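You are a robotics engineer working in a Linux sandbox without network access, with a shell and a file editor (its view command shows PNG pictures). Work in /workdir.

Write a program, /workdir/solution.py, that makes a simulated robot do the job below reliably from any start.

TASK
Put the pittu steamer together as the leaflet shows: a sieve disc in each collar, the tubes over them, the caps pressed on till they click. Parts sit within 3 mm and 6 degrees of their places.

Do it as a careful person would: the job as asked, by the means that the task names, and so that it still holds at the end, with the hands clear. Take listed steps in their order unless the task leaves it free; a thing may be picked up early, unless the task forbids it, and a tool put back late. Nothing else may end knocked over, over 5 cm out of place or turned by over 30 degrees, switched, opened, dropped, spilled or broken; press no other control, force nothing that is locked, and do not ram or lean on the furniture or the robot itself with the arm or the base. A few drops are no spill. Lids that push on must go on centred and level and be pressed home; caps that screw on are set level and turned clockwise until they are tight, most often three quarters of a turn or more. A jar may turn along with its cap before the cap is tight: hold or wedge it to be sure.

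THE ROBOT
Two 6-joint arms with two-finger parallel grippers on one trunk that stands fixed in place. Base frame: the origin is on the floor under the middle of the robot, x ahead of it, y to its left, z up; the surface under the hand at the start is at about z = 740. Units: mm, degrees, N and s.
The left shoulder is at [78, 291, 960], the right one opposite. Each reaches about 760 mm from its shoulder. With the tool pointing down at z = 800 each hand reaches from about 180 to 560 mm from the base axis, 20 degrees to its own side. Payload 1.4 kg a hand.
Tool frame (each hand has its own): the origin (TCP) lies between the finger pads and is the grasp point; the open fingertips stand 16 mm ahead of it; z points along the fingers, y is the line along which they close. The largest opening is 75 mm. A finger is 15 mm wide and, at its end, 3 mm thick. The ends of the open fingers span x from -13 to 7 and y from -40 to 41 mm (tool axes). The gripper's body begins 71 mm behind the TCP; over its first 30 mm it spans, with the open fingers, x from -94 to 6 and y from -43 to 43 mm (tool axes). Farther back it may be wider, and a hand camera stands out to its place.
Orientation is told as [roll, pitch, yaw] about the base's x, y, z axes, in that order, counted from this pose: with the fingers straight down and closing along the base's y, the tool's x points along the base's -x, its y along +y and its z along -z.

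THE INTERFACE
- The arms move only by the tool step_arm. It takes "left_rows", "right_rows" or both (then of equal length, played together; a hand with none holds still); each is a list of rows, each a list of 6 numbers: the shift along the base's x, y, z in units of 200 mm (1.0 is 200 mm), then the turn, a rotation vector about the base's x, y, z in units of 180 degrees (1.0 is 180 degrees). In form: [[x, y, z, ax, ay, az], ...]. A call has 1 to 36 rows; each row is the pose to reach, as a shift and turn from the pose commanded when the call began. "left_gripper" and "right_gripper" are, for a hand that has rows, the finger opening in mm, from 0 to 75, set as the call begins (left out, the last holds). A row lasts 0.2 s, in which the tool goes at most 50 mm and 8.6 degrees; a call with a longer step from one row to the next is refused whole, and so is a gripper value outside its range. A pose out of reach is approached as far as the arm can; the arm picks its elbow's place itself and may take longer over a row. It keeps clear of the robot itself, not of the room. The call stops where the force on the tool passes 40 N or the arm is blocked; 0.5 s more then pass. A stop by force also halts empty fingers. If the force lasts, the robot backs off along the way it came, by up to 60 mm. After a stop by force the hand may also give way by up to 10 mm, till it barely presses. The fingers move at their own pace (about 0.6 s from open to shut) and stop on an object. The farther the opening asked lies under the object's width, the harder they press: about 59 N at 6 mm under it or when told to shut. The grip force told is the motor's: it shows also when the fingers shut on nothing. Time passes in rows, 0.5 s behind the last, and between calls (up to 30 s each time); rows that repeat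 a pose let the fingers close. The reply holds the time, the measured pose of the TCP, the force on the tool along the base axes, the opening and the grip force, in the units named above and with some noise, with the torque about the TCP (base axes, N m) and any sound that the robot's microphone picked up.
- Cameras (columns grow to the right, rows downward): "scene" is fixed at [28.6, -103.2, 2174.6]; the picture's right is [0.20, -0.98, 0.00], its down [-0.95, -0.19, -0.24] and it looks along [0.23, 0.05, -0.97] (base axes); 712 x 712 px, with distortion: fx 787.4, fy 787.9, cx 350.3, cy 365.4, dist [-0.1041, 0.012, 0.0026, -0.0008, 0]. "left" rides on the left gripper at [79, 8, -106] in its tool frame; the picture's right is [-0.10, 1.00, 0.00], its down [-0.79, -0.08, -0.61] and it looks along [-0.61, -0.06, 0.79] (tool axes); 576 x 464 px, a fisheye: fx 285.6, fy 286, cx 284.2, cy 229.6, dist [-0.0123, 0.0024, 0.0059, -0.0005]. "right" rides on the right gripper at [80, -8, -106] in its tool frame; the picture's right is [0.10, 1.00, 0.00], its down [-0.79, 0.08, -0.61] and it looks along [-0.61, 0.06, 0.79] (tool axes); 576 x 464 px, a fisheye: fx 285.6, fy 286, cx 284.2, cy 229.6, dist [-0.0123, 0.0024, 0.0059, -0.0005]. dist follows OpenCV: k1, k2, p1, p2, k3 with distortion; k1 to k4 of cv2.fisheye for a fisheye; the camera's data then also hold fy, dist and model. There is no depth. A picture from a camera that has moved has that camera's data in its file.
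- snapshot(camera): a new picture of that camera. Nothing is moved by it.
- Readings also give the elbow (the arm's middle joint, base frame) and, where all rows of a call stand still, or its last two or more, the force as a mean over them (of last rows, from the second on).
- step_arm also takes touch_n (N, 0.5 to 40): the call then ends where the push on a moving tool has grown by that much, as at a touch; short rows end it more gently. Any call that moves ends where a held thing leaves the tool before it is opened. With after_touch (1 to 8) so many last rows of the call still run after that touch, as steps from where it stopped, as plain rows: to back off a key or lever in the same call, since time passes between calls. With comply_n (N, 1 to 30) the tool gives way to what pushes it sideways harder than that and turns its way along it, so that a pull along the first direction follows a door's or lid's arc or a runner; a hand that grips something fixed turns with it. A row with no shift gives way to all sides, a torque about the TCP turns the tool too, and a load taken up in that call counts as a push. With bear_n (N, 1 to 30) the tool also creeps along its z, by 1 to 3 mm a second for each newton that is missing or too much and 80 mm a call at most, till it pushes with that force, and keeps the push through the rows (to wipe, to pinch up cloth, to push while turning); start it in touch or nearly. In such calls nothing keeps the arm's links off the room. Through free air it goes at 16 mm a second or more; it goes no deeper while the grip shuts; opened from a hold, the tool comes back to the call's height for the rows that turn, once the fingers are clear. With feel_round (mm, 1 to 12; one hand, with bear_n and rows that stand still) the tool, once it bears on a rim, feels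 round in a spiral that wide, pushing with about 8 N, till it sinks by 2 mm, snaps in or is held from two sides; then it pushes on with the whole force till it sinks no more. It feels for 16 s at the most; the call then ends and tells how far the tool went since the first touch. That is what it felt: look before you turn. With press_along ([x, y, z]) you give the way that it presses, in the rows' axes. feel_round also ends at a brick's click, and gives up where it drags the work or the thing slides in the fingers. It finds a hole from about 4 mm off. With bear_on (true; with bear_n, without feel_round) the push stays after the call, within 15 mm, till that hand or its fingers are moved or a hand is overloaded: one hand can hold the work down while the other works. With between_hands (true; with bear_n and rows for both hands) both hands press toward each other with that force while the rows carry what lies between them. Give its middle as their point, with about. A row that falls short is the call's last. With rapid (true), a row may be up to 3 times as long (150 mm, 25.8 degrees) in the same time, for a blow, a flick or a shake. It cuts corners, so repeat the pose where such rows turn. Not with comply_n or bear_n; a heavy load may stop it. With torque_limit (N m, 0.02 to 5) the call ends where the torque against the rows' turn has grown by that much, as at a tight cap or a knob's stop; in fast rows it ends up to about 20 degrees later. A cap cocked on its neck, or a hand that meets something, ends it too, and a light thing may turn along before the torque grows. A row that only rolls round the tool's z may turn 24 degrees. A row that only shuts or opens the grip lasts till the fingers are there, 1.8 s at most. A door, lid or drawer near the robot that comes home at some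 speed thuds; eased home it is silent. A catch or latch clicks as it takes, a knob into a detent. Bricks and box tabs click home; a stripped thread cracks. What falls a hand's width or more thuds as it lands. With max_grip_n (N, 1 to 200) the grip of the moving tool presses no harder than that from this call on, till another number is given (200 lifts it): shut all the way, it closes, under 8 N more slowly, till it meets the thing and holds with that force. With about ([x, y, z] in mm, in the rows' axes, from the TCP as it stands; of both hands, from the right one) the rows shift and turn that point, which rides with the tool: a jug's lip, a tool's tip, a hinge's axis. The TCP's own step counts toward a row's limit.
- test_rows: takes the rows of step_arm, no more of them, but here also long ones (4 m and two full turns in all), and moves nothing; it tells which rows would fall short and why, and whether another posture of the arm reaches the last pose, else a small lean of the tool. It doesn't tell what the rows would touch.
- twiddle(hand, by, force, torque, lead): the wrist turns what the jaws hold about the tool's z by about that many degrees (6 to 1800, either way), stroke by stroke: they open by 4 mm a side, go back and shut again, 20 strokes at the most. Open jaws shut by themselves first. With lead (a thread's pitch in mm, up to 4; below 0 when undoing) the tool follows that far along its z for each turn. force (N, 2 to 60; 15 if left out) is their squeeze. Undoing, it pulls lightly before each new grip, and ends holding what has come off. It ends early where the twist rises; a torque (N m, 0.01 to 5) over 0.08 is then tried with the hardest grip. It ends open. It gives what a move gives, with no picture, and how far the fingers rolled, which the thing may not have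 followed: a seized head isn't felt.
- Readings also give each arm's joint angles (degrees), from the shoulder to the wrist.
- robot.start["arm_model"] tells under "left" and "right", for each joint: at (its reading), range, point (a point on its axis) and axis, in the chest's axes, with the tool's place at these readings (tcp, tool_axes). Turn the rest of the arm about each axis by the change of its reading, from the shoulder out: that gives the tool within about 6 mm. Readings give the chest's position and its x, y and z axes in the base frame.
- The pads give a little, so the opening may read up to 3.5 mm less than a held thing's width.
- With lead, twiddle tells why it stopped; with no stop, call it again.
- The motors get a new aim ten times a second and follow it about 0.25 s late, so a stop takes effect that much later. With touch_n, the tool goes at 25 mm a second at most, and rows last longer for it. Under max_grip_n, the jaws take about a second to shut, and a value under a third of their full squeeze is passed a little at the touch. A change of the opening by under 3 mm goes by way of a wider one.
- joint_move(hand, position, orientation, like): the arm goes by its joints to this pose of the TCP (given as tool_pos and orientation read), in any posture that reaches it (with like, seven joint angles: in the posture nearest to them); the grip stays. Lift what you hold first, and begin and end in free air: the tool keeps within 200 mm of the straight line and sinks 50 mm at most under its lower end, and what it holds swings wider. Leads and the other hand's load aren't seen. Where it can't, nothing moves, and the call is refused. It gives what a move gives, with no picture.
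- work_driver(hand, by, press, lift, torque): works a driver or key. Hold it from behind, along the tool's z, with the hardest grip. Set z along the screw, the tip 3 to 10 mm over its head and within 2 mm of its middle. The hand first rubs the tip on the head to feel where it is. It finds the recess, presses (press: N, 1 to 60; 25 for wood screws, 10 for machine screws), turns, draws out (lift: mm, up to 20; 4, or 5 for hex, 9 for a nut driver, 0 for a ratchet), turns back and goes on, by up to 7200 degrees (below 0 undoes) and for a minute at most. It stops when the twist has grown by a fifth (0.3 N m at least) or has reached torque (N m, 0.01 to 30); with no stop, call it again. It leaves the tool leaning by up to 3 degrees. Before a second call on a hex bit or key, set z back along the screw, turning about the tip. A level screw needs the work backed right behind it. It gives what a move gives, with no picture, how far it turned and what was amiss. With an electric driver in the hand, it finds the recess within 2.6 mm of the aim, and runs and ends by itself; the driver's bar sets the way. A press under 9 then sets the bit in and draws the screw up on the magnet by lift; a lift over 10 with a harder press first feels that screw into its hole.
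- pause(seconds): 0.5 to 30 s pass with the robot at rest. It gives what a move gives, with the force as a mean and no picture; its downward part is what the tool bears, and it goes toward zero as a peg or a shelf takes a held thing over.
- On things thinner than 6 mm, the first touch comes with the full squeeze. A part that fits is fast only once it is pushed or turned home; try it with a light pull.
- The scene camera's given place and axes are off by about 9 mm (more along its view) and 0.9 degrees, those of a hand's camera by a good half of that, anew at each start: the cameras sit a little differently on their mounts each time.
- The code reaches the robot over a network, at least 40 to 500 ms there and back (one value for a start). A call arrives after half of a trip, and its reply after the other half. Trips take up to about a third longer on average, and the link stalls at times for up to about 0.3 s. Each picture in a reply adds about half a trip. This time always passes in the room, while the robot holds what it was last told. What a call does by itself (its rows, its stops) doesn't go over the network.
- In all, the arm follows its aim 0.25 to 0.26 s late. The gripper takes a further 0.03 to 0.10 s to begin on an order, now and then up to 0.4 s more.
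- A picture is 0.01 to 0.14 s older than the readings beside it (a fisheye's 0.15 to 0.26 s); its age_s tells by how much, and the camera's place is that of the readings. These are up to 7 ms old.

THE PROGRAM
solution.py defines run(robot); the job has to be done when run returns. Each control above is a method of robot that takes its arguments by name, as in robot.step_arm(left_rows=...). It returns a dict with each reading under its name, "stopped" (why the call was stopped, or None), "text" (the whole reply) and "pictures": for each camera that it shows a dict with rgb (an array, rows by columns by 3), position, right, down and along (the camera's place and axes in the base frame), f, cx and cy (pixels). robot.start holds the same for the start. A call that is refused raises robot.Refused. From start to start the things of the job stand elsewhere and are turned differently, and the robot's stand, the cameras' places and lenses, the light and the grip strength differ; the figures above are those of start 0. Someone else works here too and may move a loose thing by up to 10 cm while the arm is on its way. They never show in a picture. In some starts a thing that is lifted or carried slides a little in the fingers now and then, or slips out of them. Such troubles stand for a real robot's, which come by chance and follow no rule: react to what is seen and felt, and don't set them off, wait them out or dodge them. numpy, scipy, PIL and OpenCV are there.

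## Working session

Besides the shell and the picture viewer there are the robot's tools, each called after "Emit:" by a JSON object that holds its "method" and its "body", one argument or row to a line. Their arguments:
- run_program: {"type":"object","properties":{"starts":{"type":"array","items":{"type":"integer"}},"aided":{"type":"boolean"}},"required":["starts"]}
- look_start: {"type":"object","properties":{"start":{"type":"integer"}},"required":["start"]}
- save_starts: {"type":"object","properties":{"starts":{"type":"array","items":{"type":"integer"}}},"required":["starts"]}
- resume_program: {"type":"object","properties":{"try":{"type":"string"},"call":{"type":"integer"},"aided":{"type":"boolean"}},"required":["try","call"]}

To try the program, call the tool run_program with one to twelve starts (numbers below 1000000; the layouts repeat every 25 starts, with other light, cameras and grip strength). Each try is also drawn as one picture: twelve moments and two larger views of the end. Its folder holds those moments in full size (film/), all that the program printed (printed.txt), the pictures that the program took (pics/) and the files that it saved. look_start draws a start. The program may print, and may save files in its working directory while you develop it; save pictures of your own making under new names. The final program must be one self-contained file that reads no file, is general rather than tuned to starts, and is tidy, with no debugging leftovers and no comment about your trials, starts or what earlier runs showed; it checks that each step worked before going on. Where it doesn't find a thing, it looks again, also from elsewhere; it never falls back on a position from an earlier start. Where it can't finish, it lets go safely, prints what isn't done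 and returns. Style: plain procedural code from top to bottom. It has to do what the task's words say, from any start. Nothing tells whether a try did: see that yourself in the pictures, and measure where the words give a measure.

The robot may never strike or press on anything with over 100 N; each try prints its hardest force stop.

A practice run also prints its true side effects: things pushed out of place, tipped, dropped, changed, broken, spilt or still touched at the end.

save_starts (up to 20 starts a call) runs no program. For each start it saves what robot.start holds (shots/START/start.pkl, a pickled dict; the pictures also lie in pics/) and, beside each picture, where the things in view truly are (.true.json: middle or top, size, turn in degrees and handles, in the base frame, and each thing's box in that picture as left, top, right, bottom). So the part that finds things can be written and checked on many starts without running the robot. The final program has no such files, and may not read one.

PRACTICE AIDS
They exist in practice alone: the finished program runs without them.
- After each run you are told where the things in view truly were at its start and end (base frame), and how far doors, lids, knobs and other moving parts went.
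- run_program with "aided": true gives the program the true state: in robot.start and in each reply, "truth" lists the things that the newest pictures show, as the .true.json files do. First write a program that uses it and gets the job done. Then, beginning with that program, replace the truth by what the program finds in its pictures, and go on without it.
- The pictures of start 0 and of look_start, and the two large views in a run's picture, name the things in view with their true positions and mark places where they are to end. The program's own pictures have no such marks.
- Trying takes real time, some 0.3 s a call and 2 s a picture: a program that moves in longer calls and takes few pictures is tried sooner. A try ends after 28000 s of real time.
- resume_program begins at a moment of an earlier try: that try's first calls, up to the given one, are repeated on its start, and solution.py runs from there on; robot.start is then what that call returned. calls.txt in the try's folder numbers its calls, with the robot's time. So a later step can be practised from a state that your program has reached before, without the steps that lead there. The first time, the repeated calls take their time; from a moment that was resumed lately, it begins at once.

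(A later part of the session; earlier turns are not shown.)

```bash
cd /workdir && cat src/4_motion.py src/5_planner.py
```

```text
# ---------------------------------------------------------------- moving the soft joints
# A joint moves only once its command leads it by its friction (in degrees). The commands allow for that and
# for the load, and each free move refines the figures.

STIFFNESS = np.array([1.4, 1.4, 1.4, 0.175, 0.175, 0.175])
FRICTION = np.array([0.42, 1.45, 1.15, 1.25, 1.0, 0.8])
DROOP = np.array([0.0, -0.15, -0.15, 0.0, 0.0, 0.0])
ROW_UNITS = np.array([200.0] * 3 + [180.0] * 3)


def motor_pose(hand, joints):
    return links(hand, nominal_base(hand), joints)[-1]


def at_ease(arm):
    """The command that leaves every joint in the middle of its friction."""
    return arm["read"] + arm["droop"] - load_torques(arm, arm["read"]) / STIFFNESS


def take_command(job, arm, joints):
    """Sets the command outright, where it is not known any more."""
    pose = motor_pose(arm["hand"], joints)
    angles = Rotation.from_matrix((pose @ DOWN)[:3, :3]).as_euler("xyz", degrees=True)
    arm["command"] = joints
    try:
        note(job, job["robot"].joint_move(hand=arm["hand"], position=pose[:3, 3].tolist(), orientation=angles.tolist(),
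                                          like=np.insert(joints, 2, 0.0).tolist()))
    except job["robot"].Refused as refusal:
        log("joint_move refused", refusal)  #dev
        return False
    return True


def send(job, arm, commands, opening=None):
    """Plays joint commands, one a row. Returns why the arm was stopped, or None."""
    hand, rows, last = arm["hand"], [], arm["command"]
    for command in commands:
        step = step_between(motor_pose(hand, last), motor_pose(hand, command))
        count = int(max(norm(step[:3]) / 45, norm(step[3:]) / 7.7)) + 1
        rows += list(np.linspace(last, command, count + 1)[1:])
        last = command
    for first in range(0, len(rows), 36):
        origin, batch = motor_pose(hand, arm["command"]), rows[first:first + 36]
        order = {hand + "_rows": [(step_between(origin, motor_pose(hand, row)) / ROW_UNITS).tolist() for row in batch]}
        if opening is not None:
            order[hand + "_gripper"] = float(opening)
        reply = note(job, job["robot"].step_arm(**order))
        arm["command"], arm["reply"] = batch[-1], reply
        if reply["stopped"]:
            log("STOPPED", reply["stopped"], reply["text"][:300])  #dev
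            take_command(job, arm, at_ease(arm))
            return reply["stopped"]
    return None


def set_jaws(job, arm, opening):
    return send(job, arm, [at_ease(arm)] * 4, opening)


def glide(job, arm, waypoints, speed=40.0, opening=None, free=True):
    """Moves smoothly through true joint angles at up to speed mm a row. Returns why it was stopped, or None."""
    corners = np.vstack([true_joints(arm), waypoints])
    legs = np.abs(np.diff(corners, axis=0))
    lengths = np.r_[0, np.cumsum(np.maximum(norm(legs[:, :3] * (8, 8, 6), axis=1), legs[:, 3:].max(1) * 6) + 1e-6)]
    share = np.linspace(0, 1, int(1.5 * lengths[-1] / speed + np.sqrt(lengths[-1]) / 5) + 3)[1:]
    reached = lengths[-1] * share**2 * (3 - 2 * share)
    push, last, commands = np.zeros(6), corners[0], []
    for joints in np.array([np.interp(reached, lengths, column) for column in corners.T]).T:
        push, last = np.clip(push + (joints - last) / 0.08, -1, 1), joints
        motors = joints - joint_error(arm, joints - arm["error"][JOINTS]) + push * BACKLASH - (1 - abs(push)) * arm["play"]
        commands.append(motors + push * arm["friction"] + arm["droop"] - load_torques(arm, motors) / STIFFNESS)
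    stopped = send(job, arm, commands + commands[-1:] * 3 + [commands[-1] - push * arm["friction"]], opening)
    miss = arm["read"] - motors
    log("  glide", arm["hand"][0], len(commands), "push", push.round(1), "miss", miss, level=2)  #dev
    if free and not stopped:
        if abs(miss).max() > 4:
            take_command(job, arm, at_ease(arm))
            return "held back"
        miss = np.clip(miss, -1.0, 1.0) * (abs(push) == 1)
        arm["droop"] -= 0.4 * miss
        arm["friction"] = np.clip(arm["friction"] - 0.2 * miss * push, 0.6 * FRICTION, 1.5 * FRICTION)
    return stopped


def settle(job, arm, joints, point, within, tries=5):
    """Corrects the posture till a point that rides with the tool is within so many mm of its aim, seen from above.

    The last millimetres are left to the wrist, whose steps are the finest.
    """
    wanted = tool_pose(arm, joints)
    for attempt in range(tries + 1):
        now = true_joints(arm)
        pose = tool_pose(arm)
        off, swing = carry(wanted, point) - carry(pose, point), norm(step_between(pose, wanted)[3:])
        log("  settle", attempt, off, round(swing, 2), level=2)  #dev
        if norm(off[:2]) < within and abs(off[2]) < 1.5 * within + 0.5 and swing < 1.6:
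            return True
        if attempt == tries:
            break
        goal = joints
        if norm(off[:2]) < 3.5 and abs(off[2]) < 1.5 * within + 0.3 and swing < 1.0:
            moves = jacobian(arm["hand"], links(arm["hand"], true_base(arm), now), carry(pose, point))[:2, 3:5]
            goal = now + np.r_[0, 0, 0, np.linalg.solve(moves, off[:2]), 0]
        if glide(job, arm, [np.where(abs(goal - now) > 0.08, goal, now)]):
            break
    return False


# ---------------------------------------------------------------- keeping clear

REST = np.array([5.0, -22.0, 105.0, 80.0, 90.0, 0.0])
CLUTTER_HEIGHT = 270.0
TRUNK = ((175.0, 865.0), (130.0, 1000.0))
ROOMY = 30.0
TIGHT = 6.0


def known(job, kind=None):
    return [part for part in job["parts"] if part["pose"] is not None and kind in (None, part["kind"])]


def skin(kind):
    """Points on the outside of a part, in its frame."""
    solids = SHAPES[kind]["solids"]
    floor = disc_grid(solids[0][0] - 5, 25)
    rings = [circle(np.linspace(0, 2 * np.pi, int(radius / 4) + 4, endpoint=False)) * radius + UP * z
             for radius, low, high in solids for z in np.linspace(low, high, int((high - low) / 30) + 2)]
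    return np.vstack(rings + [np.c_[floor, np.zeros(len(floor))]])


def on_map(values, points):
    """The values of a map of the table under points."""
    cells = np.clip(np.round((points[..., :2] - AREA_CORNER) / CELL).astype(int), 0, np.array(AREA_CELLS) - 1)
    return values[cells[..., 0], cells[..., 1]]


def gaps_to(part, points):
    local = carry(inv(part_pose(part)), points)
    out, z = np.hypot(local[..., 0], local[..., 1]), local[..., 2]
    return np.min([np.hypot(np.maximum(out - radius, 0), np.maximum(np.maximum(low - z, z - high), 0))
                   for radius, low, high in SHAPES[part["kind"]]["solids"]], axis=0)


def clearance(job, arm, postures, opening, load=None, skip=()):
    """The least gap between the arm with its load (kind, pose in the tool's frame) and all else, for each posture.

    The parts in skip are meant to be touched, and so is the table, by the load.
    """
    centres, radii = body_balls(arm, postures, opening)
    gaps = centres[..., 2] - TABLE - radii + 14 * (radii < 2)
    if load is not None:
        points = carry(links(arm["hand"], true_base(arm), postures)[-1] @ load[1], skin(load[0]))
        centres, radii = np.concatenate([centres, points], 1), np.r_[radii, np.zeros(points.shape[1])]
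        gaps = np.c_[gaps, points[..., 2] - TABLE + (ROOMY if skip else 0)]
    for front, top in TRUNK:
        beside = np.hypot(np.maximum(centres[..., 0] - front, 0), np.maximum(centres[..., 2] - top, 0))
        gaps = np.minimum(gaps, np.where(radii < 40, beside - radii + 8, np.inf))
    if job["room"] is not None:
        above = np.maximum(centres[..., 2] - TABLE - CLUTTER_HEIGHT, 0)
        gaps = np.minimum(gaps, np.hypot(on_map(job["room"], centres), above) - radii)
    for part in known(job):
        if part["arm"] is None and not any(part is other for other in skip):
            gaps = np.minimum(gaps, gaps_to(part, centres) - radii)
    for other in job["arms"].values():
        if other is not arm:
            balls, sizes = body_balls(other, true_joints(other)[None], other["opening"])
            for ball, size in zip(balls[0, sizes > 10][::2], sizes[sizes > 10][::2]):
                gaps = np.minimum(gaps, norm(centres - ball, axis=2) - radii - size - 25)
    return gaps.min(1)


def load_of(arm):
    return None if arm["held"] is None else (arm["held"]["kind"], arm["held"]["pose"])


def route(job, arm, goal, opening):
    """The postures by which to reach goal with room to spare, or None where there is no way."""
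    nodes = [true_joints(arm), goal, REST]
    for end in nodes[:2]:
        pose = tool_pose(arm, end)
        inward = -circle(np.radians([bearing_of(arm["hand"], pose[:3, 3])]))[0]
        detours = [joints_for(arm, shift(*(inward * pull + UP * rise)) @ pose)
                   for rise in (0, 50, 110, 170, 230) for pull in (0, 70, 150) if rise or pull]
        nodes += [joints for joints in detours if joints is not None]
    nodes = np.array(nodes)
    lengths = norm((nodes[:, None] - nodes) * (8, 8, 6, 4, 3, 1.5), axis=2)
    weights, checked = lengths + 60, np.zeros(lengths.shape, bool)
    while True:
        totals, before = dijkstra(weights, indices=0, return_predecessors=True)
        path = [1]
        while path[0]:
            path.insert(0, before[path[0]])
        legs = [(a, b) for a, b in zip(path, path[1:]) if not checked[a, b]]
        if not legs:
            log("  route", len(path) - 1, round(totals[1]), len(nodes), checked.sum() // 2, level=2)  #dev
            return nodes[path[1:]] if totals[1] < 1e6 else None
        for a, b in legs:
            postures = np.linspace(nodes[a], nodes[b], int(lengths[a, b] / 18) + 3)[1:-1]
            gaps = clearance(job, arm, postures, opening, load_of(arm))
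            crowding = np.mean(np.maximum(ROOMY + 10 - gaps, 0) ** 2) / 40
            weights[a, b] = weights[b, a] = 60 + lengths[a, b] * (1 + crowding) + 1e6 * (gaps.min() < 2)
            checked[a, b] = checked[b, a] = True


# ---------------------------------------------------------------- choosing grips
# out, z: where a part is gripped. ahead: how far that point lies beyond the TCP. width: the part's width there.
# open: the opening round it. rise: how far above the grip the hand waits. depth: how far it goes into its seat.

GRIPS = {
    "pot": dict(out=84, z=74, ahead=0, width=3.0, open=40, rise=45, depth=0),
    "lid": dict(out=52, z=23, ahead=9, width=48.5, open=68, rise=45, depth=8),
    "disc": dict(out=0, z=16, ahead=9, width=11.3, open=30, rise=40, depth=4.5),
    "tube": dict(out=0, z=108, ahead=0, width=52.8, open=75, rise=45, depth=15.5),
    "cap": dict(out=0, z=26, ahead=7, width=19.3, open=40, rise=40, depth=11),
}
LEANS = (0, 10, 18, 26, 33, 39, 45)
SWINGS = (0, 20, -20, 40, -40, 65, -65)


def tool_at(kind, foot, yaw, lean, side):
    """The tool pose that holds a part standing at foot."""
    grip = GRIPS[kind]
    return (shift(*foot) @ turn(2, float(yaw)) @ aim((0, side * grip["out"], grip["z"]), 0.0, float(lean))
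            @ shift(0, 0, -grip["ahead"]))


def stack_of(part):
    """The part and all that it sits on."""
    return [] if part is None else [part] + stack_of(part["seat"] and part["seat"][0])


def seat_pose(seat):
    """A seat is a part and a place in its frame, or None and a place on the table."""
    return (np.eye(4) if seat[0] is None else seat[0]["pose"]) @ shift(*seat[1])


def best_yaw(job, arm, part, foot, lean, side, skip, yaws=None):
    """The least cost of holding part at foot and straight above it, and the yaw that has it."""
    kind, bearing = part["kind"], bearing_of(arm["hand"], foot)
    grip, load = GRIPS[kind], (kind, inv(tool_at(kind, (0, 0, 0), 0, lean, side)))
    options = []
    for yaw in bearing + np.array(SWINGS) if yaws is None else yaws:
        pose, swing = tool_at(kind, foot, yaw, lean, side), abs((yaw - bearing + 180) % 360 - 180)
        postures = [joints_for(arm, shift(0, 0, grip["rise"] * share) @ pose) for share in (0, 0.5, 1)]
        if swing < 70 and all(joints is not None for joints in postures):
            options.append((yaw, swing, postures))
    if not options:
        return np.inf, None
    yaws, swings, postures = map(np.array, zip(*options))
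    gaps = clearance(job, arm, postures.reshape(-1, 6), grip["open"], load, skip).reshape(-1, 3).min(1)
    costs = (0.15 * swings + 0.3 * abs(lean - 18) + np.maximum(48 - postures[..., 2].min(1), 0) ** 2 / 20
             + np.maximum(ROOMY - gaps, 0) ** 2 / 15 + np.where(gaps < TIGHT, np.inf, 0))
    return costs.min(), yaws[costs.argmin()]


def pick_yaws(part, side):
    """The lid is gripped by a collar, across the line to its middle; round parts from any side."""
    if part["kind"] != "lid":
        return None
    return np.degrees(np.arctan2(part["pose"][1, 0], part["pose"][0, 0])) - 90 * side + np.array([0, 120, 240])


def plan_move(job, part, seats, leans=LEANS):
    """The cheapest way to bring part to one of seats, a list of (seat, its own cost), in one go."""
    best = dict(cost=np.inf)
    for arm in job["arms"].values():
        for side in (1, -1) if GRIPS[part["kind"]]["out"] else (0,):
            for lean in leans:
                cost, pick_yaw = best_yaw(job, arm, part, part["pose"][:3, 3], lean, side, stack_of(part),
                                          pick_yaws(part, side))
                for seat, extra in seats:
                    if cost + extra < best["cost"]:
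                        more, place_yaw = best_yaw(job, arm, part, seat_pose(seat)[:3, 3], lean, side,
                                                   [part] + stack_of(seat[0]))
                        if cost + extra + more < best["cost"]:
                            best = dict(cost=cost + extra + more, arm=arm, part=part, seat=seat, lean=lean, side=side,
                                        pick_yaw=pick_yaw, place_yaw=place_yaw)
    return best
```

```bash
cd /workdir && cat src/6_survey.py src/7_handling.py dev/devhead.py dev/devtail.py dev/x2.py dev/lib.py
```

```text
# ---------------------------------------------------------------- looking

VIEWS = (((340, 230, 1000), -25, 10), ((370, 340, 970), 15, 15), ((470, 200, 980), 0, 30))
SURE = {"lid": 0.5, "pot": 0.5, "cap": 0.6, "disc": 0.55, "tube": 0.42}


def snap(job, camera, fingers_too=False):
    picture = job["robot"].snapshot(camera=camera)["pictures"][camera]
    if fingers_too:
        fit_mount(job, prepare(job, camera, picture, True))
    shot = prepare(job, camera, picture)
    shot["rgb"] = picture["rgb"]  #dev
    return shot


def slack_of(part, amount):
    """How far a part may have got from its estimate."""
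    turning = 2.0 if part["kind"] == "lid" else 0.0
    if part["arm"] is not None:
        return np.array([1.0, 0.2, 1.0, 0.3, 1.5, 0.3]) * amount
    if part["seat"] is not None:
        return np.array([1.0, 1.0, 0.3, 0.3, 0.3, turning]) * amount
    return np.array([1.0, 1.0, 0.0, 0.0, 0.0, turning]) * amount


def check_all(job, shot):
    """Tracks every known part in the picture, big ones first, and gives up those that twice were not there."""
    for part in known(job):
        found = track(job, shot, part, slack_of(part, 2.0))
        log("  track", shot["camera"], part["kind"], part_pose(part)[:3, 3], found, round(part.get("quality", 0), 2), round(part.get("surprise", 0), 1), level=2 if found is not None else 9)  #dev
        if found is not None:
            part["trust"] = min(part["trust"] + 1, 2) if found else part["trust"] - 1
        if part["trust"] < 0 and part["arm"] is None and part["seat"] is None:
            part["pose"] = None
    shot["pose"] = camera_pose(job, shot["camera"])


def discover(job, shot):
    """Searches the whole picture for the parts that are missing."""
    for kind in SURE:
        missing = [part for part in job["parts"] if part["kind"] == kind and part["pose"] is None]
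        if not missing:
            continue
        scores, counts = score_map(shot, kind, [(other["kind"], part_pose(other)) for other in known(job)])
        for other in known(job):
            apart = SHAPES[other["kind"]]["radius"] + SHAPES[kind]["radius"] - 12
            scores[norm(cell_places() - part_pose(other)[:2, 3], axis=2) < apart] = 0
        peaks = best_cells(scores * (counts > 0.3), len(missing) + 3, 1.6 * SHAPES[kind]["radius"])
        candidates = [standing([shot], kind, place) for place, score in peaks if score > 0.25]
        for pose, score in sorted(candidates, key=lambda candidate: -candidate[1]):
            if missing and score > SURE[kind]:
                part = missing[0]
                part.update(pose=pose, trust=0, seat=None)
                enter(job, shot, part)
                log("found", shot["camera"], kind, pose[:2, 3], round(score, 2))  #dev
                if track(job, shot, part, slack_of(part, 2.0)):
                    missing.pop(0)
                else:
                    part["pose"] = None


def enter(job, shot, part):
    """Gives a newly found part the doubt of the camera that found it."""
    forget(job, part, slack_of(part, 4.0) + 0.05)
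    middle = carry(part["pose"], UP * SHAPES[part["kind"]]["height"] / 2)
    sight = middle - shot["pose"][:3, 3]
    effect = camera_effect(job, shot["camera"], middle)[:3]
    tie = np.eye(len(job["spread"]))
    tie[part["slot"]:part["slot"] + 2] += effect[:2] - np.outer(sight[:2] / sight[2], effect[2])
    job["spread"] = tie @ job["spread"] @ tie.T


def map_table(job, shots):
    """Maps how far each cell is from other things (room) and from them or the table's edge (floor)."""
    places = cell_places()
    feet = np.dstack([places, np.full(AREA_CELLS, TABLE)])
    wood, other = np.zeros((2, *AREA_CELLS), bool)
    for shot in shots:
        mask, spots = shot["mask"].copy(), pixels(shot, feet)
        for part in known(job):
            corners = pixels(shot, carry(part_pose(part), skin(part["kind"])))
            cv2.fillConvexPoly(mask, cv2.convexHull(corners.astype(np.int32)), 0)
        sight = shot["pose"][:3, 3] - feet
        shown = sample(cv2.erode(mask, np.ones((9, 9), np.uint8)), spots) > 0.99
        shown &= sight[..., 2] > 0.5 * norm(sight, axis=2)
        wooden = abs(sample(shot["cues"], spots)[..., 2]) < 0.6
        wood |= ndimage.binary_opening(shown & wooden, iterations=2)
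        other |= shown & ~wooden
    middle = np.flatnonzero(wood.any(0) & (abs(places[0, :, 1]) < 450))
    across, front = places[0, middle, 1], places[wood.argmax(0)[middle], 0, 0]
    slope = min(np.linspace(-0.5, 0.5, 101), key=lambda k: np.ptp(np.percentile(front - k * across, (10, 60))))
    inside = places[..., 0] - slope * places[..., 1] - np.percentile(front - slope * across, 35)
    clutter = ndimage.binary_opening(other & ~wood & (inside > 20))
    job["room"] = ndimage.distance_transform_edt(~clutter) * CELL
    job["floor"] = np.minimum(job["room"], inside)
    job["dbg"] = wood, other, clutter  #dev


def survey(job):
    """Calibrates the cameras, finds the parts and maps the table."""
    shots = []
    for hand, arm in job["arms"].items():
        fit_mount(job, prepare(job, hand, job["robot"].start["pictures"][hand], True))
        take_command(job, arm, REST)
    note(job, job["robot"].pause(seconds=1.0))
    for camera in ("scene", "left", "right"):
        shots.append(snap(job, camera, camera != "scene"))
        check_all(job, shots[-1])
        discover(job, shots[-1])
    for hand, arm in job["arms"].items():
        for (x, y, z), yaw, lean in VIEWS:
            glide(job, arm, [joints_for(arm, aim((x, y * SIDE[hand], z), yaw * SIDE[hand], lean))])
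            shots.append(snap(job, hand))
            check_all(job, shots[-1])
            discover(job, shots[-1])
        glide(job, arm, [REST])
    shots[0]["pose"] = camera_pose(job, "scene")
    map_table(job, shots)


# ---------------------------------------------------------------- picking and placing

def travel(job, arm, pose, opening=None):
    """Takes the tool to pose by a clear way. Returns whether it got there."""
    goal = joints_for(arm, pose)
    way = None if goal is None else route(job, arm, goal, max(arm["opening"], opening or 0))
    return way is not None and not glide(job, arm, way, opening=opening)


def line_to(arm, pose):
    """The postures along a straight line of the tool to pose, as far as it is in reach."""
    start = tool_pose(arm)
    step = step_between(start, pose)
    postures = [joints_for(arm, nudge(start, step * share))
                for share in np.linspace(0, 1, int(norm(step[:3]) / 12) + 2)[1:]]
    return [joints for joints in postures if joints is not None] or [true_joints(arm)]


def look_at(job, arm, parts, amount):
    """Takes a picture with the hand's camera and tells for each of parts what track tells."""
    shot, found = snap(job, arm["hand"]), []
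    for part in parts:
        found.append(track(job, shot, part, slack_of(part, amount)))
        log("  look", part["kind"], part_pose(part)[:3, 3], "tilt", round(tilt_of(part_pose(part)), 1), found[-1], round(part.get("quality", 0), 2), round(part.get("surprise", 0), 1), "| true", truth_of(part))  #dev
    overlay(job, shot)  #dev
    return found


def take_hold(job, arm, part, side):
    """Notes that the part now rides in the fingers, which have drawn it to their middle."""
    grip = GRIPS[part["kind"]]
    pose = inv(tool_pose(arm)) @ part["pose"]
    pose[1, 3] = -side * grip["out"]
    part.update(pose=pose, arm=arm, seat=None)
    arm["held"] = part
    forget(job, part, (1.5, 0.5, 1.5, 1.5, 2.5, 1.5))


def let_go(job, arm, seat):
    """Notes that the held part now stands in seat."""
    part, parent = arm["held"], seat[0]
    pose, effect = part_pose(part), part_effect(job, part)
    yaw = np.degrees(np.arctan2(pose[1, 0], pose[0, 0]))
    foot = (*pose[:2, 3], TABLE) if parent is None else seat_pose(seat)[:3, 3]
    part.update(pose=shift(*foot) @ turn(2, yaw), arm=None, seat=None if parent is None else seat, trust=1)
    arm["held"] = None
    tie = np.eye(len(job["spread"]))
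    if parent is None:
        tie[states(part)] = effect * np.array([[1], [1], [0], [0], [0], [0]])
    else:
        tie[states(part)] = lever(parent["pose"][:3, 3], part["pose"][:3, 3]) @ part_effect(job, parent)
    job["spread"] = tie @ job["spread"] @ tie.T
    job["spread"][states(part), states(part)] += np.diag(np.square(slack_of(part, 1.0)) + 1e-3)


def pick(job, plan):
    """Grips the part and lifts it. Returns whether it is in the hand."""
    arm, part = plan["arm"], plan["part"]
    grip = GRIPS[part["kind"]]
    hold = inv(tool_at(part["kind"], part["pose"][:3, 3], plan["pick_yaw"], plan["lean"], plan["side"])) @ part["pose"]
    above = shift(0, 0, grip["rise"])
    if not travel(job, arm, above @ part["pose"] @ inv(hold), grip["open"]):
        return False
    if not look_at(job, arm, [part], 3.0)[0]:
        return False
    glide(job, arm, line_to(arm, part["pose"] @ inv(hold)), 15)
    look_at(job, arm, [part], 1.0)
    settle(job, arm, joints_for(arm, part["pose"] @ inv(hold)), UP * grip["ahead"], 1.3)
    set_jaws(job, arm, 0)
    log("  gripped", arm["opening"], arm["reply"][arm["hand"] + "_grip_force"], (inv(tool_pose(arm)) @ part["pose"])[:3, 3] - hold[:3, 3])  #dev
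    take_hold(job, arm, part, plan["side"])
    glide(job, arm, line_to(arm, above @ tool_pose(arm)), 15)
    found = look_at(job, arm, [part], 1.5)[0]
    log("  in hand", arm["opening"], in_axes(np.eye(4)) @ step_between(hold, part["pose"]))  #dev
    return found


def tool_over(arm, seat, yaw, height):
    """The tool pose, facing yaw, that has the held part upright at this height over its seat."""
    back = inv(arm["held"]["pose"])
    facing = np.degrees(np.arctan2(-back[0, 1], back[1, 1]))
    return shift(*seat_pose(seat)[:3, 3] + UP * height) @ turn(2, yaw - facing) @ back


def off_seat(part, seat):
    return part_pose(part)[:3, 3] - seat_pose(seat)[:3, 3]

import pickle, time
np.set_printoptions(precision=2, suppress=True, linewidth=220)
cv2.setNumThreads(1)
_LOG = dict(file=None, rec=None)
def log(*a, level=1):
    if level > 3: return
    if _LOG["file"] is None: _LOG["file"] = open("dev.txt", "w")
    rec = _LOG["rec"]
    print(f"[{len(rec.log) if rec else 0} {rec.last.get('t', 0) if rec else 0:.0f}]", *a, file=_LOG["file"], flush=True)
class Rec:
    def __init__(s, robot): s.r = robot; s.start = robot.start; s.Refused = robot.Refused; s.log = []; s.last = robot.start; s.truth = robot.start.get("truth")
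    def __getattr__(s, n):
        def f(**k):
            r = getattr(s.r, n)(**k)
            s.log.append((n, k, {a: (b if a != 'pictures' else {c: {x: y for x, y in p.items() if x != 'rgb'} for c, p in b.items()}) for a, b in r.items()}))
            if 'left_tool_pos' in r: s.last = r
            if n == 'snapshot': s.truth = r.get("truth")
            return r
        return f
_NAMES = {'steamer pot': 'pot', 'three-collar lid': 'lid', 'sieve disc': 'disc', 'steaming tube': 'tube', 'tube cap': 'cap'}
def truth_of(part):
    T = [t for t in (_LOG["rec"].truth or []) if _NAMES.get(t["name"]) == part["kind"]]
    if not T or part["pose"] is None: return None
    m = carry(part_pose(part), UP * SHAPES[part["kind"]]["height"] / 2)
    t = min(T, key=lambda t: norm(m - t["centre"]))
    return t["centre"][:2], t.get("foot_top_z"), t.get("tilt")
def overlay(job, shot, name=None):
    im = np.clip(shot["rgb"][:, :, ::-1] * (100 / np.median(shot["rgb"])), 0, 255).astype(np.uint8)
    im = cv2.resize(im, None, fx=2, fy=2, interpolation=cv2.INTER_CUBIC)
    shot["pose"] = camera_pose(job, shot["camera"])
    for part in known(job):
        marks = marks_of(shot, part["kind"], part_pose(part), blockers_of(job, part))[0]
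        for u in pixels(shot, marks[marks[:, 7] == 0, :3]):
            cv2.circle(im, (int((u[0] * 2 + .5) * 8), int((u[1] * 2 + .5) * 8)), 8, (0, 255, 0) if part["arm"] is None else (0, 0, 255), -1, cv2.LINE_AA, 3)
    if shot["camera"] != "scene": im = im[::-1, ::-1]
    cv2.imwrite(f"o{len(_LOG['rec'].log):03d}.jpg", im, [cv2.IMWRITE_JPEG_QUALITY, 85])
def dump_map(job):
    wood, other, clutter = job["dbg"]
    im = np.dstack([other * 120, wood * 160, clutter * 255]).astype(np.uint8); im[(job["floor"] > 0) & (job["floor"] < 4.1)] = 255
    im = cv2.resize(im, None, fx=2, fy=2, interpolation=cv2.INTER_NEAREST)
    for p in known(job):
        c = (part_pose(p)[:2, 3] - AREA_CORNER) / CELL * 2
        cv2.circle(im, (int(c[1]), int(c[0])), int(SHAPES[p["kind"]]["radius"] / 2), (0, 255, 255), 1)
    cv2.imwrite("map.png", im[::-1, ::-1])

_run = run
def run(robot):
    rec = _LOG["rec"] = Rec(robot)
    try:
        _run(rec)
    except Exception:
        import traceback; log(traceback.format_exc()); raise
    finally:
        pickle.dump(rec.log, open("log.pkl", "wb")); log("cpu", time.process_time())


SEAT_Z = dict(lid=74.0, disc=20.5, tube=9.5, cap=114.0)
def push(job, arm, point, force, wiggle=0.0, rows=6):
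    frames = links(arm["hand"], nominal_base(arm["hand"]), arm["read"])
    lead = torques(arm["hand"], frames, carry(frames[-1], point), force) / STIFFNESS
    base = at_ease(arm)
    cmds = [base + lead * min(1, (k + 1) / 3) + wiggle * np.array([0, 0, 0, np.cos(k * 1.57), np.sin(k * 1.57), 0]) * (k < rows - 2) for k in range(rows)]
    r = send(job, arm, cmds)
    log("  push", force, "lead", lead, "force", arm["force"], "moved", arm["read"] - base + arm["droop"], r, arm["reply"]["text"].split("chest axes")[1][60:200])
def place(job, plan):
    arm, part, seat, yaw = plan["arm"], plan["part"], plan["seat"], plan["place_yaw"]
    grip = GRIPS[part["kind"]]; parents = stack_of(seat[0])
    if not travel(job, arm, tool_over(arm, seat, yaw, grip["rise"])): return False
    look_at(job, arm, [part] + parents[::-1], 1.0)
    glide(job, arm, line_to(arm, tool_over(arm, seat, yaw, grip["depth"] + 6)), 12)
    look_at(job, arm, [part] + parents[::-1], 0.5)
    entry = joints_for(arm, tool_over(arm, seat, yaw, grip["depth"]))
    per = jacobian(arm["hand"], links(arm["hand"], true_base(arm), entry), seat_pose(seat)[:3, 3])[2, 1]
    dq = np.array([0, 1, 0, 0, 0, 0]) / -per
    log("  settled", settle(job, arm, entry - 4 * dq, part["pose"][:3, 3], 0.6, 6), off_seat(part, seat))
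    glide(job, arm, [true_joints(arm) + 7 * dq], 5, free=False)
    log("  entered", off_seat(part, seat), arm["force"])
    look_at(job, arm, [part] + parents[:1], 0.5)
    log("  entered", off_seat(part, seat), arm["force"])
    off = off_seat(part, seat)
    glide(job, arm, line_to(arm, shift(0, 0, -off[2] - 3) @ tool_pose(arm)), 5, free=False)
    log("  down", off_seat(part, seat), arm["force"])
    for force in (5,) if part["kind"] != "cap" else (5, 10, 15, 20):
        push(job, arm, part["pose"][:3, 3] + 0, force, 1.5 if force == 5 else 0, 10 if force == 5 else 6)
        log("  pushed", off_seat(part, seat), arm["force"])
    send(job, arm, [at_ease(arm)] * 3)
    look_at(job, arm, [part] + parents[:1], 0.5)
    log("  eased", off_seat(part, seat), arm["force"])
    let_go(job, arm, seat)
    set_jaws(job, arm, grip["open"])
    glide(job, arm, line_to(arm, shift(0, 0, grip["rise"]) @ tool_pose(arm)), 15)
    look_at(job, arm, parents[::-1] + [part], 2.0)
    log("  left", off_seat(part, seat))
    return True
def run(robot):
    job = begin(robot); survey(job); dump_map(job)
    for kind, parent in (("lid", "pot"), ("disc", "lid"), ("tube", "lid"), ("cap", "tube")):
        for n in range(1 if kind == "lid" else 2):
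            seats = [(p, np.array([0, 0, SEAT_Z[kind]]) + c) for p in known(job, parent) if parent == "pot" or p["seat"] for c in (COLLARS if parent == "lid" else [np.zeros(3)])]
            seats = [s for s in seats if not any(p["seat"] and norm(seat_pose(p["seat"])[:3, 3] - seat_pose(s)[:3, 3]) < 5 for p in known(job, kind))]
            plans = [plan_move(job, p, [(s, 0) for s in seats]) for p in known(job, kind) if not p["seat"]]
            plan = min(plans, key=lambda p: p["cost"])
            log("PLAN", kind, {k: (round(v, 1) if k not in ("arm", "part", "seat") else v["hand"] if k == "arm" else None) for k, v in plan.items()})
            if plan["cost"] == np.inf: return
            for arm in job["arms"].values():
                if arm is not plan["arm"] and abs(true_joints(arm) - REST).max() > 5: travel(job, arm, tool_pose(arm, REST))
            if not pick(job, plan): log("pick failed"); return
            if not place(job, plan): log("place failed"); return
    travel(job, plan["arm"], tool_pose(plan["arm"], REST))
import pickle,types,time,sys,json,glob,os
os.environ['OMP_NUM_THREADS']='1'; os.environ['OPENBLAS_NUM_THREADS']='1'
for _f in sorted(glob.glob('/workdir/src/[0-9]_*.py')): exec(compile(open(_f).read(),_f,'exec'))
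np.set_printoptions(precision=2,suppress=True,linewidth=200); cv2.setNumThreads(1)
from vis0 import show,tile,load
KIND={'steamer pot':'pot','three-collar lid':'lid','sieve disc':'disc','steaming tube':'tube','tube cap':'cap'}
def start_of(s): return pickle.load(open(f'/workdir/shots/{s}/start.pkl','rb'))
def things_of(s):
    out={}
    for k in (s%25,s%25+25):
        for f in glob.glob(f'/workdir/shots/{k}/pics/*.true.json'):
            for t in json.load(open(f))['things']: out[(t['name'],*t['centre'])]=t
        if k==s%25 and s<25: break
    return list(out.values())
```

```bash
cd /workdir && ls runs && ls runs/010_start13 && cat runs/010_start13/dev.txt | cut -c1-220 | tail -120; cat dev/t10.py; cat shots/3/pics/000_scene.true.json | head -c 2500
```

```text
003_start28
004_start0
005_start0
005_start1
006_start3
007_start3
008_start12
008_start17
008_start23
008_start3
008_start4
008_start8
009_start0
009_start3
010_start12
010_start13
010_start17
010_start3
011_start17
calls.txt
dev.txt
film
film.png
log.pkl
map.png
o022.jpg
o024.jpg
o028.jpg
o030.jpg
o032.jpg
o040.jpg
o044.jpg
o047.jpg
o049.jpg
o051.jpg
o054.jpg
o056.jpg
o058.jpg
o066.jpg
o070.jpg
o073.jpg
o075.jpg
o077.jpg
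o082.jpg
o084.jpg
o086.jpg
o090.jpg
o094.jpg
o097.jpg
pics
printed.txt
solution.py
[37 103]   settle 5 [ 0.39 -1.46  1.52] 0.26
[38 105]   glide l 2 push [ 1.  0. -1.  0.  0.  0.] miss [-0.05  0.09 -0.3   0.16 -0.03  0.02]
[38 105]   settle 6 [-0.8   0.13 -0.8 ] 0.07
[38 105]   settled False [ 1.72 -0.84 12.8 ]
[39 107]   glide l 4 push [0. 1. 0. 0. 0. 0.] miss [-0.01 -0.74  0.19 -0.12  0.03 -0.02]
[39 107]   entered [ 1.1  -0.09 11.2 ] [-6.2  4.7 -4.7]
[40 107]   look lid [422.58 -30.52 823.62] tilt 0.4 True 0.85 53.0 | true ([423.0, -32.0], [818.0, 849.0], 1)
[40 107]   look pot [421.77 -30.76 740.  ] tilt 0.0 None 0.95 1.5 | true ([422.0, -32.0], [740.0, 822.0], 0)
[40 107]   entered [0.82 0.23 9.62] [-6.2  4.7 -4.7]
[41 111]   glide l 7 push [ 0.1  1.   1.  -1.   0.   0.1] miss [-0.08 -0.62 -0.65  0.98 -0.12  0.03]
[41 111]   down [ 1.29 -0.13  4.67] [-6.1  4.5 -4.1]
[42 114]   push 5 lead [-0.    1.68  1.01  1.01  1.58 -0.54] force [ 4.5 -3.4  0.9] moved [ 0.05  1.01  0.66  0.63  1.14 -0.38] None 
[42 114]   pushed [0.83 0.09 4.32] [ 4.5 -3.4  0.9]
[44 116]   look lid [423.4  -30.92 818.57] tilt 0.7 True 0.86 3.9 | true ([423.0, -32.0], [814.0, 843.0], 1)
[44 116]   look pot [421.77 -30.76 740.  ] tilt 0.0 None 0.95 1.5 | true ([422.0, -32.0], [740.0, 822.0], 0)
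[44 116]   eased [ 1.64 -0.18  4.56] [-2.7  1.9 -4. ]
[46 122]   glide l 8 push [-0.4 -1.  -1.   1.  -0.1 -0.4] miss [ 0.03  0.07  0.11  0.47  0.05 -0.05]
[47 122]   look pot [418.28 -33.8  740.  ] tilt 0.0 True 0.4 26.2 | true ([422.0, -32.0], [740.0, 822.0], 0)
[47 122]   look lid [422.7  -30.7  813.96] tilt 0.2 True 0.88 3.6 | true ([423.0, -32.0], [814.0, 840.0], 0)
[47 122]   left [ 5.55  3.31 -0.04]
[47 122] PLAN disc {'cost': np.float64(6.9), 'arm': 'left', 'part': None, 'seat': None, 'lean': 18, 'side': 0, 'pick_yaw': np.float64(6.9), 'place_yaw': np.float64(-36.3)}
[47 122]   route 2 800 24 9
[48 131]   glide l 29 push [-1. -1.  1. -1.  1.  1.] miss [ 0.1  -0.84  0.16 -0.03  0.24 -0.06]
[49 131]   look disc [404.72 342.44 740.  ] tilt 0.0 True 0.79 2.8 | true ([406.0, 342.0], [740.0, 762.0], 0)
[50 136]   glide l 9 push [-1.  1.  1. -1. -1. -1.] miss [-0.14 -0.01  0.02 -0.17 -0.1  -0.26]
[51 136]   look disc [404.86 343.12 740.  ] tilt 0.0 True 0.72 6.1 | true ([406.0, 342.0], [740.0, 762.0], 0)
[51 136]   settle 0 [-0.11  0.43  0.52] 0.21
[52 138]   gripped 10.6 55.9 [ 0.12  0.56 -0.58]
[53 142]   glide l 8 push [ 0.1 -1.  -1.   1.   0.   0.1] miss [ 0.07  0.01 -0.19  0.42 -0.01 -0.01]
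[54 142]   look disc [404.46 342.63 780.26] tilt 0.3 True 0.75 0.3 | true ([406.0, 341.0], [781.0, 804.0], 0)
[54 142]   in hand 10.6 [ 0.06 -0.14 -0.39 -0.35 -0.13 -0.03]
[54 142]   route 2 763 24 7
[55 150]   glide l 30 push [ 1.   1.  -1.  -1.  -0.8  1. ] miss [ 0.1  -0.23  0.11 -0.83 -0.18  0.38]
[56 150]   look disc [460.47   4.17 875.7 ] tilt 0.7 True 0.78 5.4 | true ([459.0, 2.0], [875.0, 898.0], 1)
[56 150]   look pot [417.45 -34.46 740.01] tilt 0.0 True 0.43 1.7 | true ([422.0, -32.0], [740.0, 822.0], 0)
[56 150]   look lid [423.26 -30.94 814.02] tilt 0.3 True 0.87 4.6 | true ([423.0, -32.0], [814.0, 840.0], 0)
[57 154]   glide l 7 push [-0.9  1.   1.  -1.   1.  -1. ] miss [-0.02 -0.21  0.3   0.29 -0.26 -0.38]
[58 154]   look disc [455.63   8.63 845.01] tilt 0.6 True 0.83 2.2 | true ([458.0, 10.0], [845.0, 867.0], 0)
[58 154]   look pot [416.66 -34.49 740.01] tilt 0.0 True 0.3 16.0 | true ([422.0, -32.0], [740.0, 822.0], 0)
[58 154]   look lid [422.   -32.14 814.02] tilt 0.4 True 0.85 45.1 | true ([423.0, -32.0], [814.0, 840.0], 0)
[58 154]   settle 0 [ 0.39 -3.57 -1.23] 1.25
[59 158]   glide l 3 push [ 1. -1.  1. -1.  1.  1.] miss [ 0.02  0.6  -0.26  0.32  0.1  -0.03]
[59 158]   settle 1 [ 1.   -0.88  3.72] 0.65
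[60 160]   glide l 2 push [ 0. -1.  1. -1. -1.  0.] miss [ 0.11  0.62 -0.39  0.42  0.2   0.01]
[60 160]   settle 2 [1.35 0.07 3.57] 0.62
[61 162]   glide l 2 push [-1. -1.  1. -1. -1.  0.] miss [ 0.05 -0.26  0.03  0.19  0.19 -0.03]
[61 162]   settle 3 [ 0.67 -0.07 -1.99] 0.12
[62 164]   glide l 2 push [ 0.  1.  0. -1. -1.  0.] miss [ 0.03 -0.06 -0.02 -0.28  0.    0.02]
[62 164]   settle 4 [-0.47  1.47 -0.76] 0.35
[63 166]   glide l 2 push [0. 0. 0. 1. 1. 0.] miss [ 0.02 -0.05  0.1   0.08 -0.2  -0.07]
[63 166]   settle 5 [ 1.17  0.25 -0.42] 0.14
[64 168]   glide l 2 push [ 0.  0.  0. -1.  1.  0.] miss [ 0.   -0.02 -0.11 -0.01 -0.23  0.09]
[64 168]   settle 6 [ 0.26  0.85 -0.94] 0.21
[64 168]   settled False [ 0.52 -1.49  9.44]
[65 171]   glide l 4 push [0. 1. 0. 0. 0. 0.] miss [-0.02 -0.32  0.06 -0.1  -0.01 -0.02]
[65 171]   entered [ 0.12 -0.93  5.18] [-2.7  0.5 -1.2]
[66 171]   look disc [456.97   5.6  839.33] tilt 0.3 True 0.75 1.3 | true ([457.0, 6.0], [840.0, 863.0], 1)
[66 171]   look lid [422.   -32.23 814.04] tilt 0.4 True 0.85 1.3 | true ([423.0, -32.0], [814.0, 840.0], 0)
[66 171]   entered [ 0.06 -0.79  4.72] [-2.7  0.5 -1.2]
[67 174]   glide l 5 push [ 0.1  1.   1.  -1.   0.   0.1] miss [-0.06 -0.16 -0.43  0.58 -0.   -0.01]
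[67 174]   down [ 0.04 -0.77  0.07] [ 6.6 -4.4  3.3]
[68 177]   push 5 lead [-0.    1.71  1.05  1.33  0.2  -0.05] force [ 0.6 -0.7  3.5] moved [-0.02  0.11  0.15 -0.   -0.   -0.03] None 
[68 177]   pushed [-0.19 -0.35 -0.81] [ 0.6 -0.7  3.5]
[70 179]   look disc [457.07   5.14 834.32] tilt 0.3 True 0.88 2.7 | true ([458.0, 6.0], [835.0, 858.0], 1)
[70 179]   look lid [421.96 -32.34 814.03] tilt 0.5 True 0.87 2.6 | true ([423.0, -32.0], [814.0, 840.0], 0)
[70 179]   eased [ 0.4  -0.98  0.05] [ 1.8 -1.1  0.7]
[72 185]   glide l 8 push [-0.7 -1.  -1.   1.  -0.2 -0.7] miss [ 0.13  0.44 -0.47  0.11  0.08  0.14]
[73 185]   look pot [416.35 -34.86 740.01] tilt 0.0 True 0.38 8.6 | true ([422.0, -32.0], [740.0, 822.0], 0)
[73 185]   look lid [422.03 -32.33 813.95] tilt 0.4 True 0.86 6.4 | true ([423.0, -32.0], [814.0, 840.0], 0)
[73 185]   look disc [457.41   6.16 834.34] tilt 0.1 True 0.67 0.9 | true ([458.0, 6.0], [835.0, 857.0], 0)
[73 185]   left [ 0.48 -0.16  0.06]
[73 185] PLAN disc {'cost': np.float64(7.0), 'arm': 'left', 'part': None, 'seat': None, 'lean': 18, 'side': 0, 'pick_yaw': np.float64(-23.3), 'place_yaw': np.float64(-45.9)}
[73 185]   route 2 707 23 13
[74 193]   glide l 23 push [-1. -1.  1. -1.  1.  1.] miss [-0.17 -1.12  0.48 -0.21  0.17 -0.02]
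[75 193]   look disc [376.63 163.86 740.  ] tilt 0.0 True 0.81 8.7 | true ([376.0, 163.0], [740.0, 762.0], 0)
[76 197]   glide l 9 push [ 1.   1.   1.  -1.  -1.   0.7] miss [ 0.08  0.07  0.02  0.31  0.04 -0.04]
[77 197]   look disc [376.6  163.99 740.  ] tilt 0.0 True 0.78 6.5 | true ([376.0, 163.0], [740.0, 762.0], 0)
[77 197]   settle 0 [3.12 0.62 1.03] 0.38
[78 200]   glide l 2 push [ 0.  0.  0. -1.  1.  0.] miss [-0.09  0.06 -0.04  0.39 -0.1   0.01]
[78 200]   settle 1 [ 1.56 -0.37  1.09] 0.53
[79 202]   glide l 2 push [ 0.  0.  0. -1.  1.  0.] miss [ 0.05 -0.04  0.01  0.19  0.02  0.05]
[79 202]   settle 2 [ 0.84 -0.08  0.8 ] 0.6
[80 204]   gripped 10.5 56.2 [-0.93 -0.14 -0.44]
[81 208]   glide l 8 push [-0.7 -1.  -1.   1.  -0.2 -0.7] miss [ 0.07 -0.11  0.3  -0.56  0.03  0.08]
[82 208]   look disc [377.04 163.43 779.54] tilt 0.5 True 0.86 0.3 | true ([377.0, 163.0], [781.0, 803.0], 1)
[82 208]   in hand 10.5 [-1.02 -0.18 -0.34  0.46  0.81 -0.07]
[82 208]   route 2 589 25 11
[83 215]   glide l 23 push [ 1.  1. -1.  1. -1. -1.] miss [-0.11  0.34 -0.15  0.15 -0.3   0.11]
[84 215]   look disc [371.67 -20.93 871.95] tilt 0.2 True 0.63 2.0 | true ([371.0, -22.0], [872.0, 894.0], 0)
[84 215]   look pot [417.22 -34.57 740.01] tilt 0.0 True 0.3 3.1 | true ([422.0, -32.0], [740.0, 822.0], 0)
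[84 215]   look lid [423.1  -32.13 814.11] tilt 0.4 True 0.83 7.2 | true ([423.0, -32.0], [814.0, 840.0], 0)
[85 219]   glide l 7 push [-1.   1.   1.  -1.   0.6 -1. ] miss [ 0.06 -0.11 -0.35 -0.33 -0.1  -0.05]
[86 219]   look disc [374.5  -23.88 847.63] tilt 1.2 True 0.59 2.8 | true ([375.0, -22.0], [847.0, 871.0], 1)
[86 219]   look pot [417.15 -34.23 740.01] tilt 0.0 True 0.33 14.5 | true ([422.0, -32.0], [740.0, 822.0], 0)
[86 219]   look lid [423.15 -32.2  814.15] tilt 0.3 True 0.81 24.0 | true ([423.0, -32.0], [814.0, 840.0], 0)
[86 219]   settle 0 [-2.75  1.77 -4.72] 0.62
[87 222]   glide l 2 push [ 0.  1.  1. -1. -1.  1.] miss [ 0.12 -0.16  0.3  -0.34  0.15 -0.2 ]
[87 222]   settle 1 [-0.55 -0.48  0.06] 0.28
[88 224]   glide l 2 push [ 0.  0.  0.  0. -1.  0.] miss [-0.09  0.01 -0.04  0.03  0.09 -0.08]
[88 224]   settle 2 [-0.27 -0.15 -0.03] 0.23
[88 224]   settled True [ 1.01 -0.69  8.53]
[89 227]   glide l 4 push [0. 1. 0. 0. 0. 0.] miss [ 0.02 -0.32  0.07 -0.11  0.01  0.02]
[89 227]   entered [0.07 0.16 3.65] [-3.8  3.3 -1. ]
[90 227]   look disc [372.09 -20.75 838.28] tilt 0.4 True 0.77 5.3 | true ([372.0, -20.0], [839.0, 861.0], 0)
[90 227]   look lid [423.13 -32.26 814.15] tilt 0.3 True 0.86 2.2 | true ([423.0, -32.0], [814.0, 840.0], 0)
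[90 227]   entered [-0.22  0.65  3.64] [-3.8  3.3 -1. ]
[91 230]   glide l 4 push [ 0.2  1.   1.  -1.   0.   0.1] miss [-0.02 -0.43 -0.1   0.23 -0.04 -0.09]
[91 230]   down [-0.15  0.12  0.54] [-1.9  2.4  1.2]
[92 233]   push 5 lead [-0.    1.54  1.02  1.34  0.2  -0.05] force [0.7 0.1 3.7] moved [-0.07  0.12  0.07  0.16  0.02  0.03] None 
[92 233]   pushed [-0.15  0.6  -0.07] [0.7 0.1 3.7]
[94 234]   look disc [372.45 -20.53 835.19] tilt 0.5 True 0.85 19.6 | true ([372.0, -20.0], [835.0, 858.0], 1)
[94 234]   look lid [423.14 -32.28 814.15] tilt 0.4 True 0.86 1.3 | true ([423.0, -32.0], [814.0, 840.0], 0)
[94 234]   eased [0.06 0.69 0.79] [-1.6  1.5 -1.5]
[96 241]   glide l 8 push [-0.9 -1.  -1.   1.  -0.3 -0.9] miss [ 0.06 -0.06  0.52 -0.18  0.02 -0.02]
[97 241]   look pot [418.66 -27.86 740.01] tilt 0.0 True 0.38 79.4 | true ([422.0, -32.0], [740.0, 822.0], 0)
[97 241]   look lid [423.02 -32.3  814.05] tilt 0.4 True 0.81 15.7 | true ([423.0, -32.0], [814.0, 840.0], 0)
[97 241]   look disc [372.77 -21.46 834.29] tilt 0.1 True 0.67 1.1 | true ([372.0, -20.0], [835.0, 857.0], 0)
[97 241]   left [ 0.63 -0.21 -0.01]
[97 241] PLAN tube {'cost': inf}
[97 241] cpu 27.36047443
from lib import *
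def log(*a,**k): pass
import lib; lib.log=log
def world(s):
    class R: pass
    r=R(); r.start=start_of(s); job=begin(r)
    for t in things_of(s):
        if t['name'] in KIND:
            p=[p for p in job['parts'] if p['kind']==KIND[t['name']] and p['pose'] is None]
            if p: p[0].update(pose=shift(*t['centre'][:2],TABLE)@turn(2,t['yaw']+90.),trust=2)
    for arm in job['arms'].values(): arm['read']=REST.copy()
    return job
if __name__=='__main__':
  for s in (3,12,13,17,5):
    job=world(s); t=time.time(); pot=known(job,'pot')[0]
    p=plan_move(job,known(job,'lid')[0],[((pot,(0,0,74)),0)])
    print(s,pot['pose'][:2,3],{k:v for k,v in p.items() if k not in('arm','part','seat')},time.time()-t)
    if p['cost']<1e9:
        t=time.time(); g=joints_for(p['arm'],shift(0,0,45)@tool_at('lid',p['part']['pose'][:3,3],p['pick_yaw'],p['lean'],p['side'])); print(route(job,p['arm'],g,70),time.time()-t)
{"time_s": 0.0, "things": [{"name": "steamer pot", "centre": [504.0, -51.0, 781.0], "size": [191.0, 191.0, 82.0], "yaw": 84.0, "tilt": 0, "foot_top_z": [740.0, 822.0], "box": [275, 292, 431, 429]}, {"name": "three-collar lid", "centre": [481.0, 332.0, 753.0], "size": [184.0, 184.0, 26.0], "yaw": 95.0, "tilt": 0, "foot_top_z": [740.0, 766.0], "box": [168, 199, 280, 245]}, {"name": "sieve disc", "centre": [295.0, 159.0, 751.0], "size": [41.0, 41.0, 22.0], "yaw": -50.0, "tilt": 0, "foot_top_z": [740.0, 762.0], "box": [128, 321, 159, 346]}, {"name": "steaming tube", "centre": [520.0, -250.0, 802.0], "size": [60.0, 60.0, 125.0], "yaw": -14.0, "tilt": 0, "foot_top_z": [740.0, 865.0], "box": [420, 403, 482, 517]}, {"name": "sieve disc", "centre": [283.0, -8.0, 751.0], "size": [41.0, 41.0, 22.0], "yaw": -178.0, "tilt": 0, "foot_top_z": [740.0, 762.0], "box": [157, 407, 190, 435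]}, {"name": "steaming tube", "centre": [421.0, -309.0, 802.0], "size": [60.0, 60.0, 125.0], "yaw": 1.0, "tilt": 0, "foot_top_z": [740.0, 865.0], "box": [363, 478, 427, 598]}, {"name": "sieve disc", "centre": [495.0, 169.0, 751.0], "size": [41.0, 41.0, 22.0], "yaw": 121.0, "tilt": 0, "foot_top_z": [740.0, 762.0], "box": [263, 279, 292, 298]}, {"name": "steaming tube", "centre": [535.0, -366.0, 802.0], "size": [60.0, 60.0, 125.0], "yaw": -111.0, "tilt": 0, "foot_top_z": [740.0, 865.0], "box": [487, 478, 562, 597]}, {"name": "tube cap", "centre": [335.0, -103.0, 755.0], "size": [59.0, 59.0, 31.0], "yaw": 163.0, "tilt": 0, "foot_top_z": [740.0, 771.0], "box": [215, 437, 267, 483]}, {"name": "tube cap", "centre": [427.0, -220.0, 755.0], "size": [59.0, 59.0, 31.0], "yaw": -111.0, "tilt": 0, "foot_top_z": [740.0, 771.0], "box": [332, 480, 376, 530]}, {"name": "tube cap", "centre": [298.0, -298.0, 755.0], "size": [59.0, 59.0, 31.0], "yaw": 26.0, "tilt": 0, "foot_top_z": [740.0, 771.0], "box": [248, 581, 308, 640]}, {"name": "leaflet", "centre": [734.0, 14.0, 873.0], "size": [420.0, 193.0, 265.0], "yaw": -93.0, "tilt": 0, "foot_top_z": [740.0, 1005.0], "box": [355, 56, 653, 428]}]}
```

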